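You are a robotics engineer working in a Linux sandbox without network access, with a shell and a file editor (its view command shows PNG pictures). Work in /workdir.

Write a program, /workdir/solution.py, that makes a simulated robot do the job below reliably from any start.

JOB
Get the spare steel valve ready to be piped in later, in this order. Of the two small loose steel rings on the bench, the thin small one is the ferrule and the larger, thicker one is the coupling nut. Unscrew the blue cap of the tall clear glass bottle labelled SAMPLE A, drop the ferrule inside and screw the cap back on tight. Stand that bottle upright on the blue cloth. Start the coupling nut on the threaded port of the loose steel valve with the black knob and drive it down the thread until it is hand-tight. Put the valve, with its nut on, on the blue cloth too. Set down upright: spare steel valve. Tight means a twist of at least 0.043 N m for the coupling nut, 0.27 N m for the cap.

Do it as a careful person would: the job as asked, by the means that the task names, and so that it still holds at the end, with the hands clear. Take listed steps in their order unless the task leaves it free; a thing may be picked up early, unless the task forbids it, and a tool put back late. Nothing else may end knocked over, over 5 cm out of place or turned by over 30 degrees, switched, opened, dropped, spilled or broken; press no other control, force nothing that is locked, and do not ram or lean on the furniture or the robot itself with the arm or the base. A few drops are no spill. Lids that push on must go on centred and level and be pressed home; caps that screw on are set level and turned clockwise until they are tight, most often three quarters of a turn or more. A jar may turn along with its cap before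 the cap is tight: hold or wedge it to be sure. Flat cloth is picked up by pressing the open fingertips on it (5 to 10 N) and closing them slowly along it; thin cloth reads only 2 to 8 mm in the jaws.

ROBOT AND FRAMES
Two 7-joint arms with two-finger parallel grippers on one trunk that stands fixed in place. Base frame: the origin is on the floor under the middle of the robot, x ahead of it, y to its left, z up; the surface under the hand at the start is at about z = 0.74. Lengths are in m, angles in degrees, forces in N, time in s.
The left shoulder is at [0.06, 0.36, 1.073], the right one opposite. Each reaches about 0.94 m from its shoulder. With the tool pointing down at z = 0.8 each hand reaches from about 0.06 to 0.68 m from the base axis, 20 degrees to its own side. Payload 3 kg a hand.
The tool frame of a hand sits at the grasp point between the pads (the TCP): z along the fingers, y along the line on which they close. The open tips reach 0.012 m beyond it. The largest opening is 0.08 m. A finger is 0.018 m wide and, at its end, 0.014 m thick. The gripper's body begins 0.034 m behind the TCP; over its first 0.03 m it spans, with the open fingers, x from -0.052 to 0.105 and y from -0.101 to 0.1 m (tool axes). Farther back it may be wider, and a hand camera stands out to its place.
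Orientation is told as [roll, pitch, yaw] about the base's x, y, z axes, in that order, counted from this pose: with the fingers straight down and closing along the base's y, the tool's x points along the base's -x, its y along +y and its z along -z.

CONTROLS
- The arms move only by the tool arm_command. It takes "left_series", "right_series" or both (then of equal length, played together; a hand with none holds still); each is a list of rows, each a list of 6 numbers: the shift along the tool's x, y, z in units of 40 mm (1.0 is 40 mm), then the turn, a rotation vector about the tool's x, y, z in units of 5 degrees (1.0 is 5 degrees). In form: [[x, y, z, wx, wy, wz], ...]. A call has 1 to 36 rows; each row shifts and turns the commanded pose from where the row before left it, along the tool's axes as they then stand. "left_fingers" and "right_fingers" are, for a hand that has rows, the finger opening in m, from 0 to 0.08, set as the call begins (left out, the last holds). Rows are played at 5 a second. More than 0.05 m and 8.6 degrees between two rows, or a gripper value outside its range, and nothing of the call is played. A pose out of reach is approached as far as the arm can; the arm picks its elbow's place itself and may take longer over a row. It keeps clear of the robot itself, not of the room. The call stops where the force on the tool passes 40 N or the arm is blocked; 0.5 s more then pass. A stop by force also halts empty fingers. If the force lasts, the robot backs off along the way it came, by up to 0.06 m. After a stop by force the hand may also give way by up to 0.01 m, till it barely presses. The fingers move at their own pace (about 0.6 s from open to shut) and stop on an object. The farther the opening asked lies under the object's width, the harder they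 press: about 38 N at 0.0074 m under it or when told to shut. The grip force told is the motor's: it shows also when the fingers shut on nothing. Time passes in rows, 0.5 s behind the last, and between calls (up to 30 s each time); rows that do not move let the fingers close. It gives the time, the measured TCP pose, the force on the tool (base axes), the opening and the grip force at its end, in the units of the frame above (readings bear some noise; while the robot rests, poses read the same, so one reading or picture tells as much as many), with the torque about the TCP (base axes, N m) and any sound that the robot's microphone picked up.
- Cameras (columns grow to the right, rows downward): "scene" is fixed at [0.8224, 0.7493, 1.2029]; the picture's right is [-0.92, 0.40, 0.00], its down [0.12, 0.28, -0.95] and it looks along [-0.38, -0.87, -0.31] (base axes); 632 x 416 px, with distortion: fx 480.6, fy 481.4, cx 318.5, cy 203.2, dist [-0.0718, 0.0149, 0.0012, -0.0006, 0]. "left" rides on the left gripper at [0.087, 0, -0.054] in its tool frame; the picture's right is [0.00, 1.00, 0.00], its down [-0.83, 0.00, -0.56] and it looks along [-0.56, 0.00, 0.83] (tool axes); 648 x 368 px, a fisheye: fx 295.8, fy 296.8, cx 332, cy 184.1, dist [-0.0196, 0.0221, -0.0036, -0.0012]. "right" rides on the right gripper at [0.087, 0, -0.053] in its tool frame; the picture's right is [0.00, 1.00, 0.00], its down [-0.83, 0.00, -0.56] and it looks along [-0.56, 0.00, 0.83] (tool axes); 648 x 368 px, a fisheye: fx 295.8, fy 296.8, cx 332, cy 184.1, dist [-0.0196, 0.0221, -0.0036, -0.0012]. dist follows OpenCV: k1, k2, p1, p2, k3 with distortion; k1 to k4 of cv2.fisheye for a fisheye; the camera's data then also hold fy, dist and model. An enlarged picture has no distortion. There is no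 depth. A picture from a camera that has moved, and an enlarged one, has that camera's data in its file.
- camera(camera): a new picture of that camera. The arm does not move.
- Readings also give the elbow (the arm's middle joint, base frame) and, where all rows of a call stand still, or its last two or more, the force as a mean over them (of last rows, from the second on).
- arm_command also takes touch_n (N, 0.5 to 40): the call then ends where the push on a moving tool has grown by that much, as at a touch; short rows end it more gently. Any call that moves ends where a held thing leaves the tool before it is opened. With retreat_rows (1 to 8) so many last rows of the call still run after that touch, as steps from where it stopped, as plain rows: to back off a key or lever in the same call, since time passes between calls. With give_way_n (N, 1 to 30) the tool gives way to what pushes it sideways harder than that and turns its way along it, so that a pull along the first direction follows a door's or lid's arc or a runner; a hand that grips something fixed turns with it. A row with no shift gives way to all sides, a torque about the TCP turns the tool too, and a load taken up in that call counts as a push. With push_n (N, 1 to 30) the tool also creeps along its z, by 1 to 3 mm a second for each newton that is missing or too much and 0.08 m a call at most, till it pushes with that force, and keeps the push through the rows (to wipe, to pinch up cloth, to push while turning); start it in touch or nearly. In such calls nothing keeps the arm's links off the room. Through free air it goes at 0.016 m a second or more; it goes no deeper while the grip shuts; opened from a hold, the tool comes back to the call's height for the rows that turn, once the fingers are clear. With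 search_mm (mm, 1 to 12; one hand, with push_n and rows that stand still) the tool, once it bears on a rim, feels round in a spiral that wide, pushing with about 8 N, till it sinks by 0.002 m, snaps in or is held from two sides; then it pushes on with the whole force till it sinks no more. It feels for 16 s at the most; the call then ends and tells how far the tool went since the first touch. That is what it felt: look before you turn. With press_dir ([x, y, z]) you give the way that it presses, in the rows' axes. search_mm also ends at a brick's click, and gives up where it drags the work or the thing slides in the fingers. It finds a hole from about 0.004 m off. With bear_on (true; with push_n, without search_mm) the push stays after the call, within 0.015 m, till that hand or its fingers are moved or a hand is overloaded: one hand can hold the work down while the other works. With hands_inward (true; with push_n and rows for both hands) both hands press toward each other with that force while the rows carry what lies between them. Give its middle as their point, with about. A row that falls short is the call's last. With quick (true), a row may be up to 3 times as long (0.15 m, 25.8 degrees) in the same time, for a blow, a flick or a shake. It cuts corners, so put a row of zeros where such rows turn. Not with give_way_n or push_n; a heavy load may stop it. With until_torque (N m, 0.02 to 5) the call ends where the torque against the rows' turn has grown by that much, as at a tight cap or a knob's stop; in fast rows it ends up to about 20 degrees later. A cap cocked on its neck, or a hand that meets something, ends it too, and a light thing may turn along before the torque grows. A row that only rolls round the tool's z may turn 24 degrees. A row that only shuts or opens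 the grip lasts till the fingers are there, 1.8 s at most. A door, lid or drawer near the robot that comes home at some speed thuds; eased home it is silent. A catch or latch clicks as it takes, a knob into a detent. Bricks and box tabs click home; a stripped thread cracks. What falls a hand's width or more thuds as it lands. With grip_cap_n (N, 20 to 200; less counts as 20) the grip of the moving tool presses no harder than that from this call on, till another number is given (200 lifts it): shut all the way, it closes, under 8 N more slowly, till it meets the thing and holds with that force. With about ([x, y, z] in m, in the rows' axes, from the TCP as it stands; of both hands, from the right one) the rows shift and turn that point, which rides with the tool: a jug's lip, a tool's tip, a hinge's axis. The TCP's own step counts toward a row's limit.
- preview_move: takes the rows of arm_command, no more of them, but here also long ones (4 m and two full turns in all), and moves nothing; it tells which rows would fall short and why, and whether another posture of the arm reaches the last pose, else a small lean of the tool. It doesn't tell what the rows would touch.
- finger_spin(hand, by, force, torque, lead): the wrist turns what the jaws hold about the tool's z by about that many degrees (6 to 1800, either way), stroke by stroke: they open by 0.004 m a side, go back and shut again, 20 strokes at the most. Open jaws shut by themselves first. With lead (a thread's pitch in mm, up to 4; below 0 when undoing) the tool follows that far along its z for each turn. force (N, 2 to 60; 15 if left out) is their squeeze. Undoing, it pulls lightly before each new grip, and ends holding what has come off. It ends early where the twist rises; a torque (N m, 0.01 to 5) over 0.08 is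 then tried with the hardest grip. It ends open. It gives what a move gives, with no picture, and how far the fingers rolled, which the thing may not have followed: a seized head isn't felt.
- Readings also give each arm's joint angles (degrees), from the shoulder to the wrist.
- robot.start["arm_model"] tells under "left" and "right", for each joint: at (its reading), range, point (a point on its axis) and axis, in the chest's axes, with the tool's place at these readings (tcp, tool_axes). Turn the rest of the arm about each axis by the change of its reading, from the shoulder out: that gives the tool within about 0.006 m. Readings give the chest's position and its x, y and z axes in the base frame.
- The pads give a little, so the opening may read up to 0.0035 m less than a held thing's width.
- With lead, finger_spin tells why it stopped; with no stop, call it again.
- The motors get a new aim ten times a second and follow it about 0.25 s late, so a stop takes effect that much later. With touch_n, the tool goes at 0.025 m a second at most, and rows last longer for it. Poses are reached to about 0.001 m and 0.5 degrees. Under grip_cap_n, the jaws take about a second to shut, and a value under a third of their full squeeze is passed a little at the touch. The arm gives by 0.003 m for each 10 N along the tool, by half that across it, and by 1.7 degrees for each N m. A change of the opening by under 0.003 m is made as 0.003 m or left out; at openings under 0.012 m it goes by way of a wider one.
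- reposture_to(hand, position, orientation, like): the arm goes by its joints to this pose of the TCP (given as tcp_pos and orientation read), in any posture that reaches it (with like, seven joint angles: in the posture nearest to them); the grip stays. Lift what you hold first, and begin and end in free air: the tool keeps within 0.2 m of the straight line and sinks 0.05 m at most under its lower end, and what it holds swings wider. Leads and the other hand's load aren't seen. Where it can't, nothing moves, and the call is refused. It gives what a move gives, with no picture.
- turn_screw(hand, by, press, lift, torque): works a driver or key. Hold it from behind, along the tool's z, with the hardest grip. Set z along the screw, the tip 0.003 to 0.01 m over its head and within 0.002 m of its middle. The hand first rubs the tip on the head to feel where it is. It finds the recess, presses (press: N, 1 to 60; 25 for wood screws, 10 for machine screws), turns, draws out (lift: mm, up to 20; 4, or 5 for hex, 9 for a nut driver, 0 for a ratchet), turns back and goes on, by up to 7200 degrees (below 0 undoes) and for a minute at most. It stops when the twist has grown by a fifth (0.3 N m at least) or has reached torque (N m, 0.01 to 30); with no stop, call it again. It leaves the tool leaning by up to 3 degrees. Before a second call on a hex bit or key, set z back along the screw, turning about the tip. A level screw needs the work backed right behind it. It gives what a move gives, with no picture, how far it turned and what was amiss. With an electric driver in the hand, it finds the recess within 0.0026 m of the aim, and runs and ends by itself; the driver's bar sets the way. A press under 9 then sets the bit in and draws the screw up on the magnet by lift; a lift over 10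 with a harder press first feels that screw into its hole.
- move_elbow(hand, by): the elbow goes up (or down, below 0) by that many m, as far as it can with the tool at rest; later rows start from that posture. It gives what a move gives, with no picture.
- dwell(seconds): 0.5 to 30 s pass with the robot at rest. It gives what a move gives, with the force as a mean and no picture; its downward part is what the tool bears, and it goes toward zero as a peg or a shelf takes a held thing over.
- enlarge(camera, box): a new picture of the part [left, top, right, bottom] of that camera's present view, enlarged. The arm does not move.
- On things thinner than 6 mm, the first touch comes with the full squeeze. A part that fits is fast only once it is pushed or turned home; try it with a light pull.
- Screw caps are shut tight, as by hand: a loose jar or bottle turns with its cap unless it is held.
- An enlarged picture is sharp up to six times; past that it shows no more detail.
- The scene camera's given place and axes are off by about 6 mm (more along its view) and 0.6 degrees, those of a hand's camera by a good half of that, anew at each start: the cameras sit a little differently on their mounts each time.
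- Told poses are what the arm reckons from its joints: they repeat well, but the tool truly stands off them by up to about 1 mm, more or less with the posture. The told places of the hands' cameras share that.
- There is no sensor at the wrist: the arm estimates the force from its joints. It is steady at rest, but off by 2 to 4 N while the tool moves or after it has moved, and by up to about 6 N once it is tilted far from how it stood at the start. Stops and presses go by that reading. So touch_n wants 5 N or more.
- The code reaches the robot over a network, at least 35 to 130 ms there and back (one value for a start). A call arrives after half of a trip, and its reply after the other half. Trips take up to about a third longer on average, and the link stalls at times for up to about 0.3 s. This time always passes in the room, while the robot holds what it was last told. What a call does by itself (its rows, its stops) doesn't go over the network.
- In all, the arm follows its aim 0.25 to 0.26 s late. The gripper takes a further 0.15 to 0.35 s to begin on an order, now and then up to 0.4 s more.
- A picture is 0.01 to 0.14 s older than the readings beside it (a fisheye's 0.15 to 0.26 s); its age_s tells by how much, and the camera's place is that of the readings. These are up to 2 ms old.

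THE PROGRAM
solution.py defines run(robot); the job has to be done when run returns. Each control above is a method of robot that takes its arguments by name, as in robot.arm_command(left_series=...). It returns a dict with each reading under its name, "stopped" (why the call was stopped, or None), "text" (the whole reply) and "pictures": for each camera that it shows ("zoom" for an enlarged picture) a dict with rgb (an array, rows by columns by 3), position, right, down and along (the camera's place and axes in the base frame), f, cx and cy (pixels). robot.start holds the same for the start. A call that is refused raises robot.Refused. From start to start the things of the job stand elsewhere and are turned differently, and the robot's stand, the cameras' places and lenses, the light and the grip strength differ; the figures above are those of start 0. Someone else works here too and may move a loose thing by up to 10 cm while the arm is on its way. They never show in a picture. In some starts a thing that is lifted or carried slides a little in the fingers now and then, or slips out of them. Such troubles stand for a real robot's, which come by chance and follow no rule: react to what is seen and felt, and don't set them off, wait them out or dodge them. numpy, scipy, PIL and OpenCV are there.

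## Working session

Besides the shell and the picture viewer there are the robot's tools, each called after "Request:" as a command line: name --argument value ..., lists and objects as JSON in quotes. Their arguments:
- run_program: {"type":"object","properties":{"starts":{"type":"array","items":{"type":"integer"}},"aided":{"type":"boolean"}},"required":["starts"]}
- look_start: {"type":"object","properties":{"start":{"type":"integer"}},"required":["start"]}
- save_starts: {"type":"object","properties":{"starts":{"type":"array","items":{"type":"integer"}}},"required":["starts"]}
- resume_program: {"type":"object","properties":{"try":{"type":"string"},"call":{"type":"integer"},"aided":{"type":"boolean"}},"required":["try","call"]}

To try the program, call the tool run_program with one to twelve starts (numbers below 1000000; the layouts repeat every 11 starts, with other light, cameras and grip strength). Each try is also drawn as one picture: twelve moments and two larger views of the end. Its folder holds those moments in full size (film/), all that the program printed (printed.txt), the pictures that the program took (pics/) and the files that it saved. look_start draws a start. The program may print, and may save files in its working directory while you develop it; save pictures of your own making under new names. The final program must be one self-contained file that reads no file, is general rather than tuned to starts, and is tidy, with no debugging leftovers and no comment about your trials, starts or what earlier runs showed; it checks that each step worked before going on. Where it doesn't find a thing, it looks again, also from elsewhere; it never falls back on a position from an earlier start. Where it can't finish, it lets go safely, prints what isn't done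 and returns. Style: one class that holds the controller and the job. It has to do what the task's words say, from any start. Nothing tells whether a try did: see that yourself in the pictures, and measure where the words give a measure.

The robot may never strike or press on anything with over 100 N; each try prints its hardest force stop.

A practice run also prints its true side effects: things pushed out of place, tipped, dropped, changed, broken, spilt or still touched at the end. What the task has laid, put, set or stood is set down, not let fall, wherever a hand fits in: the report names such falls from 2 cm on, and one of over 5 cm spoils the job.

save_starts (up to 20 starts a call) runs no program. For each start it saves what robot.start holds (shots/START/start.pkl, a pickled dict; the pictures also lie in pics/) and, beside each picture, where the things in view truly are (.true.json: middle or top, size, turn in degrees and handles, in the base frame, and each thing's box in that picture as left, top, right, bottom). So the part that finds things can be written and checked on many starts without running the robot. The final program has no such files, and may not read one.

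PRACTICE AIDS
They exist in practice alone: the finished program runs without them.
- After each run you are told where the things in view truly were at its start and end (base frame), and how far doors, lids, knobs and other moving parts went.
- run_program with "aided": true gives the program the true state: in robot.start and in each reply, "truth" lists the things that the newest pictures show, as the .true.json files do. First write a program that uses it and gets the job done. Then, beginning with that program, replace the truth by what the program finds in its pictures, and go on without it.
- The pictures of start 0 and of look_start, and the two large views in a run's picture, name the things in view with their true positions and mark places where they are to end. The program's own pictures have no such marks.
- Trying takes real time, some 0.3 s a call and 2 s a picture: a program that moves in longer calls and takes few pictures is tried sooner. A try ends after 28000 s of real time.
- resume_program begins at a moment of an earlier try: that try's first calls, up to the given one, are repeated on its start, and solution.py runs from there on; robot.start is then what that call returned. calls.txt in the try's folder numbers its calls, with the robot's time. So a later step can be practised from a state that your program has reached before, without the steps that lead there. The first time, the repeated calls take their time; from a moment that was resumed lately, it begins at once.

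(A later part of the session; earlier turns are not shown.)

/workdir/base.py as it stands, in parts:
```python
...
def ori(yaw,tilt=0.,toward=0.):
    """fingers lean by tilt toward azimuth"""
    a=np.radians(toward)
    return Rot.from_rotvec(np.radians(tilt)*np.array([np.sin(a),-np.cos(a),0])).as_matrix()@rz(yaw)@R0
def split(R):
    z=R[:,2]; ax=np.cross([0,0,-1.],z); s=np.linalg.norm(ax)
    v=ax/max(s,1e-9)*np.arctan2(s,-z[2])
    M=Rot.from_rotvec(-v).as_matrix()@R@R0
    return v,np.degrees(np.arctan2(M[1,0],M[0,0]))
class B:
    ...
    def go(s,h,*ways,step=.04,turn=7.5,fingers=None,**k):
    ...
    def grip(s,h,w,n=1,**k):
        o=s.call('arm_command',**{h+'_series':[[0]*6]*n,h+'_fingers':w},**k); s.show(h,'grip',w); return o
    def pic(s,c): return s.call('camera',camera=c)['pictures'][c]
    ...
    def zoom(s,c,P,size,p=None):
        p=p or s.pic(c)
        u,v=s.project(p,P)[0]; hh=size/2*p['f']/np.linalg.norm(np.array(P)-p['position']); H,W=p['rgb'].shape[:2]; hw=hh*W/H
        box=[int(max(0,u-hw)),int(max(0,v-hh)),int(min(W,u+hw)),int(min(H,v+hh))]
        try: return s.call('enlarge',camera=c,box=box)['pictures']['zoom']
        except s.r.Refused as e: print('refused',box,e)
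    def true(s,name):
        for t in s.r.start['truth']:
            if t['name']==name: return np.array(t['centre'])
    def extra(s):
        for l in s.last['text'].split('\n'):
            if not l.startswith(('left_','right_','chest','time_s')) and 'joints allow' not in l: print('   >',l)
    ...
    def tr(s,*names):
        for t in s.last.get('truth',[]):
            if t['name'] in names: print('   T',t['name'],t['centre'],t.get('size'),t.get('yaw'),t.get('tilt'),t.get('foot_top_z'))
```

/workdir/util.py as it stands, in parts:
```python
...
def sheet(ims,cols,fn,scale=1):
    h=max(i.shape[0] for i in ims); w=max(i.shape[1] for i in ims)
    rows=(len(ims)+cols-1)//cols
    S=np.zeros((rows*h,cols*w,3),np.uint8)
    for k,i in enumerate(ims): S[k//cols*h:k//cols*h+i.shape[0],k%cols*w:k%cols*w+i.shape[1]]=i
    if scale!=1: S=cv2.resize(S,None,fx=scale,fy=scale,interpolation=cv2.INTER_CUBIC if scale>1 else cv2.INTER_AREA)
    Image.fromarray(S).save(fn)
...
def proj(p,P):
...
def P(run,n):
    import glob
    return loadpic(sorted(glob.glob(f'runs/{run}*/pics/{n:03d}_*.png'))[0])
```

```bash
cd /workdir; python3 - <<'E'
from util import *
v=P('012',59); c=np.array([.378,-.392,0]); 
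for z in (.84,.829,.805,.795): print(z,proj(v,c+[0,0,z]).round(0))
d=np.linalg.norm(np.array(v['position'])-c-[0,0,.83]); print('mm/px',d/v['f']*1000, 'thread',(376-278)*d/v['f'],'tube',(368-286)*d/v['f'],'clamp',(407-245)*d/v['f'])
E
cat > e10.py <<'E'
def run(robot):
    b=B(robot); h='right'; b.q=True
    def carry(src,dst,z,y0,y1):
        b.go(h,([*src,z+.08],ori(y0))); b.go(h,([*src,z],ori(y0)),step=.01)
        b.grip(h,0,2)
        b.go(h,([*src,z+.008],ori(y0)),step=.004)
        b.go(h,([*dst,z+.008],ori(y1)),step=.015); b.extra()
        b.go(h,([*dst,z-.005],ori(y1)),step=.002,touch_n=5)
        b.grip(h,.08,2); b.go(h,([*dst,z+.1],ori(y1)))
    b.go('left',([.35,.35,1.15],ori(0)))
    carry(b.true('cap')[:2],[.44,.15],.874,90,90)
    W=np.array([.36,-.17,0])
    b.go(h,([.42,-.3,1.0],ori(90)))
    carry(b.true('spare angle valve')[:2],W[:2],.838,90,90)
    b.go(h,([.6,-.25,1.05],ori(180)))
    R=ori(190,12,10)
    b.go(h,([.83,-.215,.86],R)); b.pic(h); b.tr('coupling nut')
    n=[np.array(t['centre']) for t in b.last['truth'] if t['name']=='coupling nut'][0]
    b.go(h,([n[0]-.002,n[1],.756],R),step=.01,fingers=.06); b.grip(h,0,2)
    b.go(h,([n[0]-.004,n[1],.764],R),([.74,-.17,.764],R),step=.01)
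    b.go(h,([.74,-.17,.75],R),step=.002,touch_n=5); b.grip(h,.06,2)
    b.go(h,([.74,-.17,.82],ori(190))); b.pic(h); b.tr('coupling nut')
    n=[np.array(t['centre']) for t in b.last['truth'] if t['name']=='coupling nut'][0]
    b.go(h,([n[0],n[1],.756],ori(190)),step=.01); b.grip(h,0,2)
    b.go(h,([.7,-.17,.80],ori(190)),([.5,-.3,.9],ori(95)),step=.02)
    A=-85; u=np.array([np.cos(np.radians(A)),np.sin(np.radians(A)),0])
    R=ori(A-180,94,A)
    b.go('left',(W-u*.06+[0,0,1.0],ori(A-180,80,A))); b.extra()
    b.go('left',(W-u*.05+[0,0,.816],R),step=.015,touch_n=8,fingers=.05); b.extra()
    b.go('left',(W-u*.005+[0,0,.816],R),step=.005,touch_n=8); b.extra()
    b.pic('left'); b.tr('spare angle valve')
    b.grip('left',0,3)
    b.pic('left'); b.tr('spare angle valve')
    b.go(h,(W+[0,0,.89],ori(95)),step=.02); b.extra()
    b.go(h,(W+[0,0,.864],ori(95)),step=.005,touch_n=6); b.extra()
    b.pic('left'); b.pic(h); b.tr('spare angle valve','coupling nut')
    b.zoom('scene',W+[0,0.03,.85],.25)
E
cat base.py e10.py > solution.py
```

```text
0.84 [[318. 175.]]
0.829 [[318. 210.]]
0.805 [[317. 284.]]
0.795 [[317. 315.]]
mm/px 0.29419779122015366 thread 0.028831383539575057 tube 0.024124218880052596 clamp 0.04766004217766489
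```

Request:
run_program --starts '[1]' --aided true

```text
start 1: the program ran to its end; ended at 92 s after 43 calls; force stops 0; side effects: coupling nut is still touched; reagent bottle/cap is still touched; picture: runs/014_start1/film.png
truly, at the start (base frame, m): lab bottle middle [0.49, -0.218, 0.808], turned -128.0 degrees; steel ferrule middle [0.853, -0.144, 0.744], turned 164.0 degrees; wiping cloth middle [0.367, 0.098, 0.741], its own corners [[0.244, 0.224, 0.741], [0.24, -0.015, 0.741], [0.481, -0.022, 0.741], [0.486, 0.217, 0.741]], 100% lying open; spare angle valve middle [0.39, -0.497, 0.79], turned -39.0 degrees; slit foam collar middle [0.715, -0.436, 0.907]; front organiser lid middle [0.647, 0.227, 0.896], turned to -0.0 degrees (shut 0.0, open 100.0); cap middle [0.49, -0.218, 0.869], turned -128.0 degrees; spare valve knob middle [0.346, -0.465, 0.764], turned to -0.0 degrees (shut 0.0, open 180.0); foam pad middle [0.712, -0.434, 0.882]; ultrasonic cleaner lid middle [0.712, -0.446, 0.867], turned to -0.0 degrees (shut 0.0, open 100.0); soapy water tray middle [0.528, -0.45, 0.761], turned -90.0 degrees; second organiser lid middle [0.704, 0.227, 0.896], turned to -0.0 degrees (shut 0.0, open 100.0); third organiser lid middle [0.761, 0.227, 0.896], turned to -0.0 degrees (shut 0.0, open 100.0); measuring jug middle [0.59, -0.7, 0.812], turned -70.0 degrees; ultrasonic cleaner start key middle [0.704, -0.343, 0.815], slid to -0.0 (shut 0.0, open 0.002); lab thermometer middle [0.26, -0.6, 0.745], turned -90.0 degrees
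truly, at the end (base frame, m): lab bottle middle [0.44, 0.143, 0.811], turned -126.0 degrees; steel ferrule middle [0.853, -0.144, 0.744], turned 164.0 degrees; wiping cloth middle [0.367, 0.098, 0.741], its own corners [[0.244, 0.224, 0.741], [0.24, -0.015, 0.741], [0.481, -0.022, 0.741], [0.486, 0.217, 0.741]], 100% lying open; spare angle valve middle [0.362, -0.171, 0.79], turned -43.0 degrees; coupling nut middle [0.36, -0.17, 0.856], turned 174.0 degrees; spare valve knob middle [0.32, -0.135, 0.764], turned to 0.0 degrees (shut 0.0, open 180.0); marker pen middle [0.605, -0.025, 0.749], turned -82.0 degrees; cap middle [0.441, 0.137, 0.871], turned -126.0 degrees; soapy water tray middle [0.528, -0.45, 0.761], turned -90.0 degrees; ultrasonic cleaner start key middle [0.704, -0.343, 0.815], slid to -0.0 (shut 0.0, open 0.002); method sheet middle [0.734, -0.196, 0.74], its own corners [[0.607, -0.103, 0.74], [0.605, -0.285, 0.74], [0.862, -0.289, 0.74], [0.864, -0.107, 0.74]], 100% lying open; spare lead plug middle [0.734, -0.308, 0.748], turned -90.0 degrees; foam pad middle [0.712, -0.434, 0.882]; slit foam collar middle [0.715, -0.436, 0.907]; ultrasonic cleaner lid middle [0.712, -0.446, 0.867], turned to -0.0 degrees (shut 0.0, open 100.0)
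truly, parts that move: front organiser lid turns from 0 (shut) to 100 (open) degrees: -0 at the start, -0 to -0 on the way, -0 at the end; spare valve knob turns from 0 (shut) to 180 (open) degrees: -0 at the start, -0 to -0 on the way, 0 at the end; ultrasonic cleaner lid turns from 0 (shut) to 100 (open) degrees: -0 at the start, -0 to -0 on the way, -0 at the end; second organiser lid turns from 0 (shut) to 100 (open) degrees: -0 at the start, -0 to -0 on the way, -0 at the end; third organiser lid turns from 0 (shut) to 100 (open) degrees: -0 at the start, -0 to -0 on the way, -0 at the end; ultrasonic cleaner start key slides from 0 (shut) to 2 (open) mm: -0 at the start, -0 to -0 on the way, -0 at the end; flange clamp jaw turns from 0 (shut) to 110 (open) degrees: -0 at the start, -0 to -0 on the way, -0 at the end; rear organiser lid turns from 0 (shut) to 100 (open) degrees: -0 at the start, -0 to -0 on the way, -0 at the end
0.3015, 0.9] [-0.1, -0.2, 95.4] F [0.5, -0.9, 1.1] T [0.23, -0.08, 0.06] w 0.0322 32.9 q [39.4, 0.0, -31.8, 148.0, 0.5, 31.9, -88.2]
[75.5] left go [ 0.3548 -0.1102  1.    ] -> [0.3537, -0.1097, 0.9996] [-0.5, 79.7, 94.8] F [-2.5, -1.5, -3.4] T [-0.25, -0.16, 0.25] w 0.0801 0.0 q [47.4, 1.1, 2.3, 144.7, 135.0, 53.0, 23.7]
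STOP arm_command stopped in row 13 (left hand): the arm was blocked (forearm on something outside); the commanded pose is now the measured one
[82.9] left go [ 0.3556 -0.1202  0.816 ] -> [0.3566, -0.1201, 0.8384] [-177.5, 87.2, -82.8] F [-2.4, -2.0, -4.6] T [-0.39, -0.27, 0.19] w 0.0501 0.1 q [44.4, 35.0, 0.4, 137.1, 139.4, 86.7, 4.8]
   > the left forearm leant on something, up to 17 N
   > stops so far: 1
   > stopped in row 13 (left hand): the arm was blocked (forearm on something outside); the commanded pose is now the measured one
STOP arm_command stopped in row 5 (left hand): the arm was blocked (forearm on something outside); the commanded pose is now the measured one
[84.4] left go [ 0.3596 -0.165   0.816 ] -> [0.3593, -0.1345, 0.8402] [-167.7, 86.4, -73.2] F [-2.9, -1.7, -3.4] T [-0.28, -0.23, 0.29] w 0.0501 0.2 q [44.8, 35.9, 1.1, 134.9, 140.0, 86.0, 4.7]
   > the left forearm leant on something, up to 47 N
   > hardest press of base, trunk or arm so far: 46 N
   > stops so far: 2
   > stopped in row 5 (left hand): the arm was blocked (forearm on something outside); the commanded pose is now the measured one
   T spare angle valve [0.362, -0.171, 0.79] [0.081, 0.072, 0.1] -43.0 0 [0.74, 0.84]
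[86.4] left grip 0 -> [0.3593, -0.1349, 0.8398] [-169.2, 86.6, -74.7] F [-2.9, -2.3, -3.7] T [-0.24, -0.12, 0.3] w 0.0 25.8 q [44.8, 35.9, 1.2, 134.8, 140.1, 85.8, 4.8]
   T spare angle valve [0.362, -0.171, 0.79] [0.081, 0.072, 0.1] -43.0 0 [0.74, 0.84]
[89.2] right go [ 0.36 -0.17  0.89] -> [0.3599, -0.1695, 0.8897] [-0.2, 0.0, 94.9] F [-0.7, -1.6, 0.8] T [0.36, -0.17, 0.03] w 0.0322 32.7 q [46.4, -12.2, -15.6, 164.3, -7.2, 27.4, -57.4]
   > hardest press of base, trunk or arm so far: 46 N
   > stops so far: 2
[91.1] right go [ 0.36  -0.17   0.864] -> [0.3599, -0.1702, 0.8645] [-0.2, -0.1, 94.9] F [-0.7, -0.8, 2.0] T [0.23, -0.19, 0.23] w 0.0322 32.8 q [47.2, -6.8, -16.2, 164.5, -5.1, 21.8, -59.0]
   > hardest press of base, trunk or arm so far: 46 N
   > stops so far: 2
   T spare angle valve [0.362, -0.171, 0.79] [0.081, 0.072, 0.1] -43.0 0 [0.74, 0.84]
   T coupling nut [0.36, -0.17, 0.856] [0.034, 0.032, 0.015] 174.0 0 [0.849, 0.864]
```

```bash
cd /workdir; cat > last.py <<'E'
import glob,sys
from util import *
run=glob.glob('runs/'+sys.argv[1]+'*')[0]; n=int(sys.argv[2])
f=sorted(glob.glob(run+'/pics/*.png'))[-n:]
f=[x for x in f if len(sys.argv)<4 or 'scene' not in x]
print([x.split('/')[-1] for x in f])
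sheet([np.array(Image.open(x).convert('RGB')) for x in f],2,'v/s.png')
E
python3 last.py 014 5 x; tail -8 runs/014*/calls.txt
```

```text
['050_left.png', '054_left.png', '055_right.png', '057_zoom.png']
36 86.4 s arm_command
37 86.6 s camera
38 89.2 s arm_command
39 91.1 s arm_command
40 91.2 s camera
41 91.4 s camera
42 91.5 s camera
43 91.7 s enlarge
```

View /workdir/v/s.png

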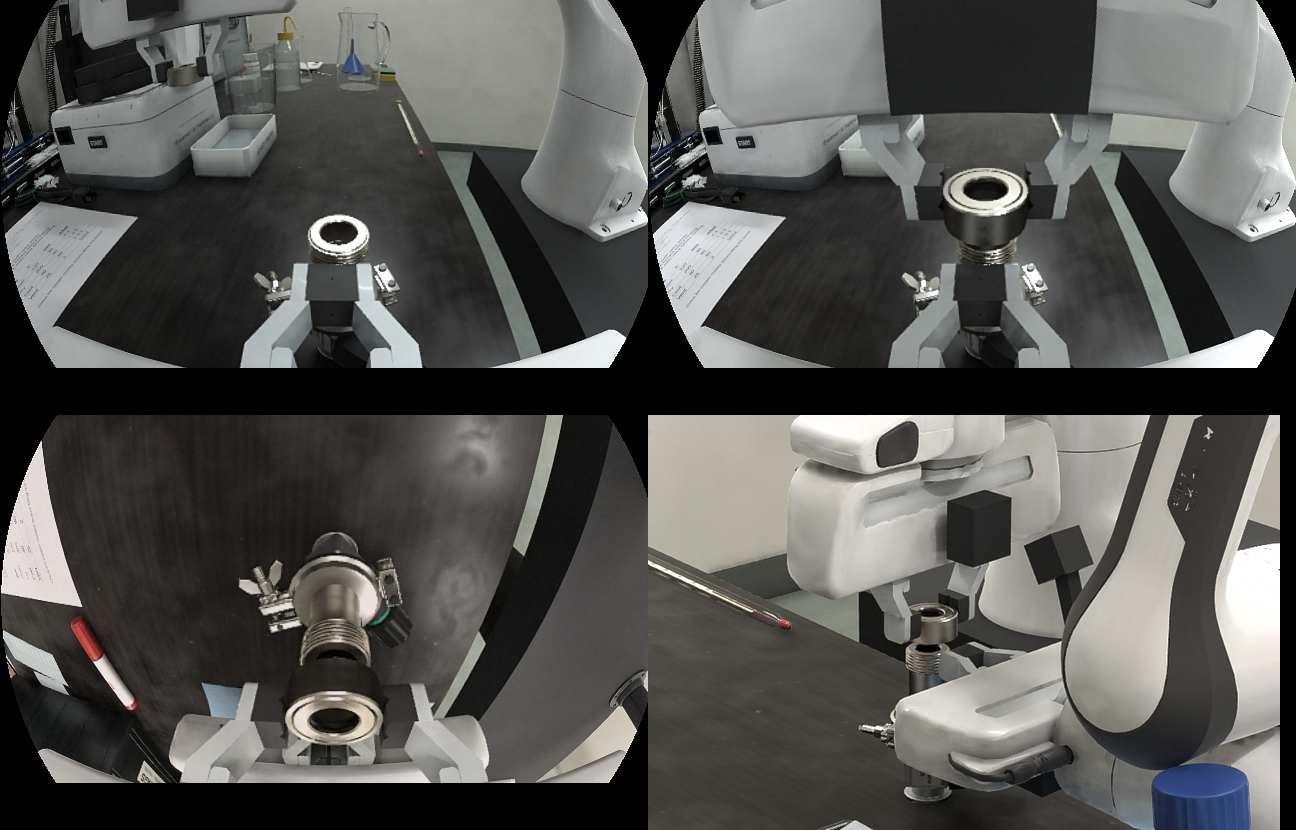

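```bash
cd /workdir; ls; cat base.py; cat kin.py; cat util.py
```

```text
base.py
e1.py
e10.py
e2.py
e3.py
e4.py
e5.py
e6.py
e7.py
e8.py
e9.py
kin.py
last.py
pics
runs
sh.py
short.py
shots
solution.py
start0
util.py
v
import numpy as np, cv2, json
from scipy.spatial.transform import Rotation as Rot
from PIL import Image
R0=np.diag([-1.,1.,-1.])
def rz(d): return Rot.from_euler('z',d,degrees=True).as_matrix()
def ori(yaw,tilt=0.,toward=0.):
    """fingers lean by tilt toward azimuth"""
    a=np.radians(toward)
    return Rot.from_rotvec(np.radians(tilt)*np.array([np.sin(a),-np.cos(a),0])).as_matrix()@rz(yaw)@R0
def split(R):
    z=R[:,2]; ax=np.cross([0,0,-1.],z); s=np.linalg.norm(ax)
    v=ax/max(s,1e-9)*np.arctan2(s,-z[2])
    M=Rot.from_rotvec(-v).as_matrix()@R@R0
    return v,np.degrees(np.arctan2(M[1,0],M[0,0]))
class B:
    def __init__(s,robot):
        s.r=robot; s.last=dict(robot.start); s.n=0; s.q=False
    def call(s,name,**k):
        o=getattr(s.r,name)(**k)
        s.last.update({a:b for a,b in o.items()})
        if o.get('stopped'): print('STOP',name,o['stopped'])
        return o
    def pose(s,h):
        return np.array(s.last[h+'_tcp_pos']),Rot.from_euler('xyz',s.last[h+'_orientation'],degrees=True).as_matrix()@R0
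    def branch(s,h,yaw,p):
        sg=1 if h=='left' else -1
        az=np.degrees(np.arctan2(p[1]-sg*.36,p[0]-.06))
        mid=az-sg*45 if h=='right' else 0
        return (yaw-mid+180)%360-180+mid
    def rows(s,h,ways,step=.04,turn=7.5,start=None):
        p,R=start or s.pose(h); out=[]
        for q,Q in ways:
            q=np.array(q,float); Q=R if Q is None else Q
            v0,y0=split(R); v1,y1=split(Q); y0=s.branch(h,y0,p); y1=s.branch(h,y1,q)
            n=max(1,int(np.ceil(max(np.linalg.norm(q-p)/step,(abs(y1-y0)+np.degrees(np.linalg.norm(v1-v0)))/turn))))
            p0=p
            for i in range(1,n+1):
                t=i/n; pn=p0+(q-p0)*t; Rn=Rot.from_rotvec(v0+(v1-v0)*t).as_matrix()@rz(y0+(y1-y0)*t)@R0
                out.append([float(x) for x in np.r_[R.T@(pn-p)/.04,np.degrees(Rot.from_matrix(R.T@Rn).as_rotvec())/5]])
                p,R=pn,Rn
        return out
    def go(s,h,*ways,step=.04,turn=7.5,fingers=None,**k):
        rows=s.rows(h,ways,step,turn)
        for i in range(0,len(rows),36):
            a={h+'_series':rows[i:i+36],**k}
            if fingers is not None: a[h+'_fingers']=fingers
            o=s.call('arm_command',**a)
            if o['stopped']: break
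        s.show(h,'go',np.round(ways[-1][0],4))
        return o
    def show(s,h,*a):
        L=s.last
        print(f"[{L['time_s']:.1f}]",h,*a,'->',L[h+'_tcp_pos'],L[h+'_orientation'],'F',L[h+'_wrist_force'],'T',L[h+'_torque'],'w',L[h+'_grip_width'],L[h+'_gripper_force'],*(['q',L[h+'_joint angles']] if s.q else []))
    def grip(s,h,w,n=1,**k):
        o=s.call('arm_command',**{h+'_series':[[0]*6]*n,h+'_fingers':w},**k); s.show(h,'grip',w); return o
    def pic(s,c): return s.call('camera',camera=c)['pictures'][c]
    def project(s,p,P):
        P=np.asarray(P,float).reshape(-1,3)
        c=(P-np.array(p['position']))@np.array([p['right'],p['down'],p['along']],float).T
        m=p.get('model')
        if m=='fisheye':
            r=np.hypot(c[:,0],c[:,1])+1e-12; th=np.arctan2(r,c[:,2]); k=p['dist']
            d=th*(1+k[0]*th**2+k[1]*th**4+k[2]*th**6+k[3]*th**8)
            x=c[:,0]/r*d; y=c[:,1]/r*d
        else:
            x=c[:,0]/c[:,2]; y=c[:,1]/c[:,2]
        return np.c_[x*p['f']+p['cx'],y*p.get('fy',p['f'])+p['cy']]
    def zoom(s,c,P,size,p=None):
        p=p or s.pic(c)
        u,v=s.project(p,P)[0]; hh=size/2*p['f']/np.linalg.norm(np.array(P)-p['position']); H,W=p['rgb'].shape[:2]; hw=hh*W/H
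        box=[int(max(0,u-hw)),int(max(0,v-hh)),int(min(W,u+hw)),int(min(H,v+hh))]
        try: return s.call('enlarge',camera=c,box=box)['pictures']['zoom']
        except s.r.Refused as e: print('refused',box,e)
    def true(s,name):
        for t in s.r.start['truth']:
            if t['name']==name: return np.array(t['centre'])
    def extra(s):
        for l in s.last['text'].split('\n'):
            if not l.startswith(('left_','right_','chest','time_s')) and 'joints allow' not in l: print('   >',l)
    def turn(s,h,deg,step=5,dz=0.,**k):
        n=int(np.ceil(abs(deg)/step))
        o=s.call('arm_command',**{h+'_series':[[0,0,dz/n/.04,0,0,deg/n/5]]*n},**k); s.show(h,'turn',deg); s.extra(); return o
    def tr(s,*names):
        for t in s.last.get('truth',[]):
            if t['name'] in names: print('   T',t['name'],t['centre'],t.get('size'),t.get('yaw'),t.get('tilt'),t.get('foot_top_z'))
import numpy as np,pickle
from scipy.spatial.transform import Rotation as Rot
from scipy.optimize import least_squares
exec(open('base.py').read().split('class B')[0])
DH=[(0,0,0),(0,-90,0),(0,90,.316),(.0825,90,0),(-.0825,-90,.384),(0,90,0),(.088,90,0)]
LO=np.array([-164,-99,-164,6,-164,-33,-209.]); HI=np.array([164,99,164,174,164,179,119.])
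def fk(h,r):
    s=1 if h=='right' else -1
    q=np.radians([s*r[0],r[1],s*r[2],-r[3],s*r[4],180-r[5],s*r[6]])
    T=np.eye(4); T[:3,3]=[.06,-s*.36,1.073]; F=[]
    for (a,al,d),t in zip(DH,q):
        ca,sa=np.cos(np.radians(al)),np.sin(np.radians(al)); ct,st=np.cos(t),np.sin(t)
        T=T@np.array([[ct,-st,0,a],[st*ca,ct*ca,-sa,-d*sa],[st*sa,ct*sa,ca,d*ca],[0,0,0,1]]); F.append(T)
    return T[:3,3]+.207*T[:3,2],T[:3,:3]@np.diag([-1,-1,1.]),F
def ik(h,p,R,r0,reg=1e-4):
    def f(r):
        a,A,_=fk(h,r); return np.r_[(a-p)*5,Rot.from_matrix(A@R.T).as_rotvec(),reg*(r-(LO+HI)/2)/(HI-LO)*30]
    o=least_squares(f,np.clip(r0,LO+1,HI-1),bounds=(LO,HI),max_nfev=80); return o.x,np.linalg.norm(o.fun[:6])
def low(h,r):
    p,R,F=fk(h,r); w=F[4][:3,3]; y=F[4][:3,1]
    def disc(c,ax,rad): return c[2]-rad*np.sqrt(max(0,1-ax[2]**2))
    return dict(l5=disc(w+.12*y,y,.04),l6=disc(w-.055*y,y,.045),l7=disc(F[6][:3,3]-.08*R[:,2],R[:,2],.045),el=F[3][2,3]-.1)
if __name__=='__main__':
    print(fk('left',[23.7,-9.4,5.3,119.7,1.0,69.6,28.6])[:2],fk('right',[8.8,90.1,0.8,35.7,-2.4,7.2,-178.5])[0])
    rng=np.random.default_rng(0)
    for h,c,As in [('left',(.45,-.1),(-50,-70,-90,-110)),('left',(.55,-.12),(-50,-70,-90)),('left',(.45,-.25),(-60,-80)),('right',(.45,-.05),(50,70,90,110))]:
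      for A in As:
        R=ori(A+180,85,A); sols=[]
        for k in range(10):
            r,e=ik(h,np.array([*c,.805]),R,rng.uniform(LO,HI),1e-3)
            if e<.01 and all(np.abs(r-s).max()>15 for s in sols): sols.append(r)
        print(h,c,A)
        for r in sols:
            L=low(h,r)
            if min(L.values())>.72: print('    ',r.round(0),'marg',np.minimum(r-LO,HI-r).min().round(0),{k:round(float(v),3) for k,v in L.items()},fk(h,r)[2][3][:3,3].round(2))
import json,pickle,numpy as np,cv2
from PIL import Image
def truth(s):
    T={}
    for c in ['scene','left','right']:
        for t in json.load(open(f'shots/{s}/pics/000_{c}.true.json'))['things']:
            T.setdefault(t['name'],t)
    return T
def start(s): return pickle.load(open(f'shots/{s}/start.pkl','rb'))
def sheet(ims,cols,fn,scale=1):
    h=max(i.shape[0] for i in ims); w=max(i.shape[1] for i in ims)
    rows=(len(ims)+cols-1)//cols
    S=np.zeros((rows*h,cols*w,3),np.uint8)
    for k,i in enumerate(ims): S[k//cols*h:k//cols*h+i.shape[0],k%cols*w:k%cols*w+i.shape[1]]=i
    if scale!=1: S=cv2.resize(S,None,fx=scale,fy=scale,interpolation=cv2.INTER_CUBIC if scale>1 else cv2.INTER_AREA)
    Image.fromarray(S).save(fn)
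def ray(p,uv):
    uv=np.asarray(uv,float).reshape(-1,1,2)
    K=np.array([[p['f'],0,p['cx']],[0,p.get('fy',p['f']),p['cy']],[0,0,1.]])
    m=p.get('model')
    if m=='fisheye':
        x=(uv[:,0,0]-K[0,2])/K[0,0]; y=(uv[:,0,1]-K[1,2])/K[1,1]
        rd=np.hypot(x,y)+1e-12; th=rd.copy(); k=p['dist']
        for _ in range(10): th=rd/(1+k[0]*th**2+k[1]*th**4+k[2]*th**6+k[3]*th**8)
        v=np.c_[x/rd*np.sin(th),y/rd*np.sin(th),np.cos(th)]
    else:
        n=cv2.undistortPoints(uv,K,np.array(p['dist'],float) if m else None)[:,0]
        v=np.c_[n,np.ones(len(n))]
    R=np.array([p['right'],p['down'],p['along']],float)
    v=v@R
    return v/np.linalg.norm(v,axis=1,keepdims=True)
def onplane(p,uv,z):
    v=ray(p,uv); c=np.array(p['position'])
    return c+v*((z-c[2])/v[:,2])[:,None]
def proj(p,P):
    P=np.asarray(P,float).reshape(-1,3)
    R=np.array([p['right'],p['down'],p['along']],float)
    c=(P-np.array(p['position']))@R.T
    m=p.get('model')
    if m=='fisheye':
        r=np.hypot(c[:,0],c[:,1])+1e-12; th=np.arctan2(r,c[:,2]); k=p['dist']
        d=th*(1+k[0]*th**2+k[1]*th**4+k[2]*th**6+k[3]*th**8)
        x=c[:,0]/r*d; y=c[:,1]/r*d
    else:
        x=c[:,0]/c[:,2]; y=c[:,1]/c[:,2]
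        if m:
            k1,k2,p1,p2,k3=p['dist']; r2=x*x+y*y; g=1+k1*r2+k2*r2**2+k3*r2**3
            x,y=x*g+2*p1*x*y+p2*(r2+2*x*x),y*g+p1*(r2+2*y*y)+2*p2*x*y
    return np.c_[x*p['f']+p['cx'],y*p.get('fy',p['f'])+p['cy']]
def ortho(p,x0,x1,y0,y1,z,res):
    xs=np.arange(x1,x0,-res); ys=np.arange(y1,y0,-res)
    X,Y=np.meshgrid(xs,ys,indexing='ij')
    uv=proj(p,np.c_[X.ravel(),Y.ravel(),np.full(X.size,z)]).astype(np.float32).reshape(*X.shape,2)
    return cv2.remap(p['rgb'],uv[...,0],uv[...,1],cv2.INTER_LINEAR)
def loadpic(fn):
    p=json.load(open(fn.replace('.png','.json'))); p['rgb']=np.array(Image.open(fn).convert('RGB')); return p
def tri(obs):
    A=np.zeros((3,3)); b=np.zeros(3)
    for p,uv in obs:
        v=ray(p,[uv])[0]; M=np.eye(3)-np.outer(v,v); A+=M; b+=M@np.array(p['position'])
    X=np.linalg.solve(A,b)
    return X,[np.round(proj(p,X)[0]-uv,1) for p,uv in obs]
def P(run,n):
    import glob
    return loadpic(sorted(glob.glob(f'runs/{run}*/pics/{n:03d}_*.png'))[0])
```

```bash
cd /workdir; cat e10.py; cat e9.py; cat e8.py; cat sh.py last.py; ls runs shots
```

```text
def run(robot):
    b=B(robot); h='right'; b.q=True
    def carry(src,dst,z,y0,y1):
        b.go(h,([*src,z+.08],ori(y0))); b.go(h,([*src,z],ori(y0)),step=.01)
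        b.grip(h,0,2)
        b.go(h,([*src,z+.008],ori(y0)),step=.004)
        b.go(h,([*dst,z+.008],ori(y1)),step=.015); b.extra()
        b.go(h,([*dst,z-.005],ori(y1)),step=.002,touch_n=5)
        b.grip(h,.08,2); b.go(h,([*dst,z+.1],ori(y1)))
    b.go('left',([.35,.35,1.15],ori(0)))
    carry(b.true('cap')[:2],[.44,.15],.874,90,90)
    W=np.array([.36,-.17,0])
    b.go(h,([.42,-.3,1.0],ori(90)))
    carry(b.true('spare angle valve')[:2],W[:2],.838,90,90)
    b.go(h,([.6,-.25,1.05],ori(180)))
    R=ori(190,12,10)
    b.go(h,([.83,-.215,.86],R)); b.pic(h); b.tr('coupling nut')
    n=[np.array(t['centre']) for t in b.last['truth'] if t['name']=='coupling nut'][0]
    b.go(h,([n[0]-.002,n[1],.756],R),step=.01,fingers=.06); b.grip(h,0,2)
    b.go(h,([n[0]-.004,n[1],.764],R),([.74,-.17,.764],R),step=.01)
    b.go(h,([.74,-.17,.75],R),step=.002,touch_n=5); b.grip(h,.06,2)
    b.go(h,([.74,-.17,.82],ori(190))); b.pic(h); b.tr('coupling nut')
    n=[np.array(t['centre']) for t in b.last['truth'] if t['name']=='coupling nut'][0]
    b.go(h,([n[0],n[1],.756],ori(190)),step=.01); b.grip(h,0,2)
    b.go(h,([.7,-.17,.80],ori(190)),([.5,-.3,.9],ori(95)),step=.02)
    A=-85; u=np.array([np.cos(np.radians(A)),np.sin(np.radians(A)),0])
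    R=ori(A-180,94,A)
    b.go('left',(W-u*.06+[0,0,1.0],ori(A-180,80,A))); b.extra()
    b.go('left',(W-u*.05+[0,0,.816],R),step=.015,touch_n=8,fingers=.05); b.extra()
    b.go('left',(W-u*.005+[0,0,.816],R),step=.005,touch_n=8); b.extra()
    b.pic('left'); b.tr('spare angle valve')
    b.grip('left',0,3)
    b.pic('left'); b.tr('spare angle valve')
    b.go(h,(W+[0,0,.89],ori(95)),step=.02); b.extra()
    b.go(h,(W+[0,0,.864],ori(95)),step=.005,touch_n=6); b.extra()
    b.pic('left'); b.pic(h); b.tr('spare angle valve','coupling nut')
    b.zoom('scene',W+[0,0.03,.85],.25)
def run(robot):
    b=B(robot); h='right'
    c=np.array([.378,-.392,0])
    def see(): b.pic('scene'); b.pic(h); b.tr('coupling nut','spare angle valve')
    b.go(h,(c+[0,0,.862],ori(170)))
    b.go(h,(c+[0,0,.845],ori(170)),step=.002,touch_n=5); see()
    for k in range(8):
        o=b.turn(h,180,7.5,push_n=6,until_torque=.3); see()
        if o['stopped']: break
        p,R=b.pose(h)
        b.grip(h,.045,2)
        b.go(h,(c+[0,0,p[2]],ori(170)))
        b.grip(h,0,2)
    b.zoom('scene',[.378,-.392,.83],.12)
def run(robot):
    b=B(robot); h='right'; b.q=True
    p,R=b.pose(h)
    b.go(h,([.81,-.22,.765],R),step=.01); b.extra()
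    b.go(h,([.81,-.22,.752],R),step=.002,touch_n=5)
    b.grip(h,.06,2,grip_cap_n=200)
    b.go(h,([.80,-.22,.80],R),([.80,-.22,.85],ori(189)))
    b.pic(h); b.tr('coupling nut')
    n=[np.array(t['centre']) for t in b.last['truth'] if t['name']=='coupling nut'][0]
    b.go(h,([n[0],n[1],.80],ori(189)),([n[0],n[1],.756],ori(189)),step=.01); b.extra()
    b.grip(h,0,2); b.pic(h); b.tr('coupling nut')
    b.go(h,([n[0]-.02,n[1],.78],ori(189)),([.6,-.27,.8],ori(150)),([.5,-.33,.89],ori(120)),([.378,-.392,.88],ori(90)),step=.02); b.extra()
    b.pic(h); b.tr('coupling nut','spare angle valve')
    b.zoom('scene',[.378,-.392,.83],.12)
    b.q=False
    b.go(h,([.378,-.392,.858],ori(90)),step=.005)
    b.grip(h,0,3,push_n=8,search_mm=4); b.extra()
    b.zoom('scene',[.378,-.392,.83],.12);b.tr('coupling nut','spare angle valve')
import sys,glob
from util import *
# sh.py run cols scale n1 n2 ...
run=glob.glob('runs/'+sys.argv[1]+'*')[0]
fs=[]
for a in sys.argv[4:]:
    fs+=sorted(glob.glob(run+'/pics/'+(('%03d_'%int(a)) if a.isdigit() else a)+'*.png')) or sorted(glob.glob(run+'/'+a))
print([f.split('/')[-1] for f in fs])
sheet([np.array(Image.open(f).convert('RGB')) for f in fs],int(sys.argv[2]),'v/s.png',float(sys.argv[3]))
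import glob,sys
from util import *
run=glob.glob('runs/'+sys.argv[1]+'*')[0]; n=int(sys.argv[2])
f=sorted(glob.glob(run+'/pics/*.png'))[-n:]
f=[x for x in f if len(sys.argv)<4 or 'scene' not in x]
print([x.split('/')[-1] for x in f])
sheet([np.array(Image.open(x).convert('RGB')) for x in f],2,'v/s.png')
runs:
002_start10
003_start10
004_start10
005_start10
006_start10
007_start10
008_start10
009_start10
010_start10
011_start10
012_start10
013_start10
014_start1

shots:
0
1
10
11
12
13
14
15
16
17
18
19
2
3
4
5
6
7
8
9
```

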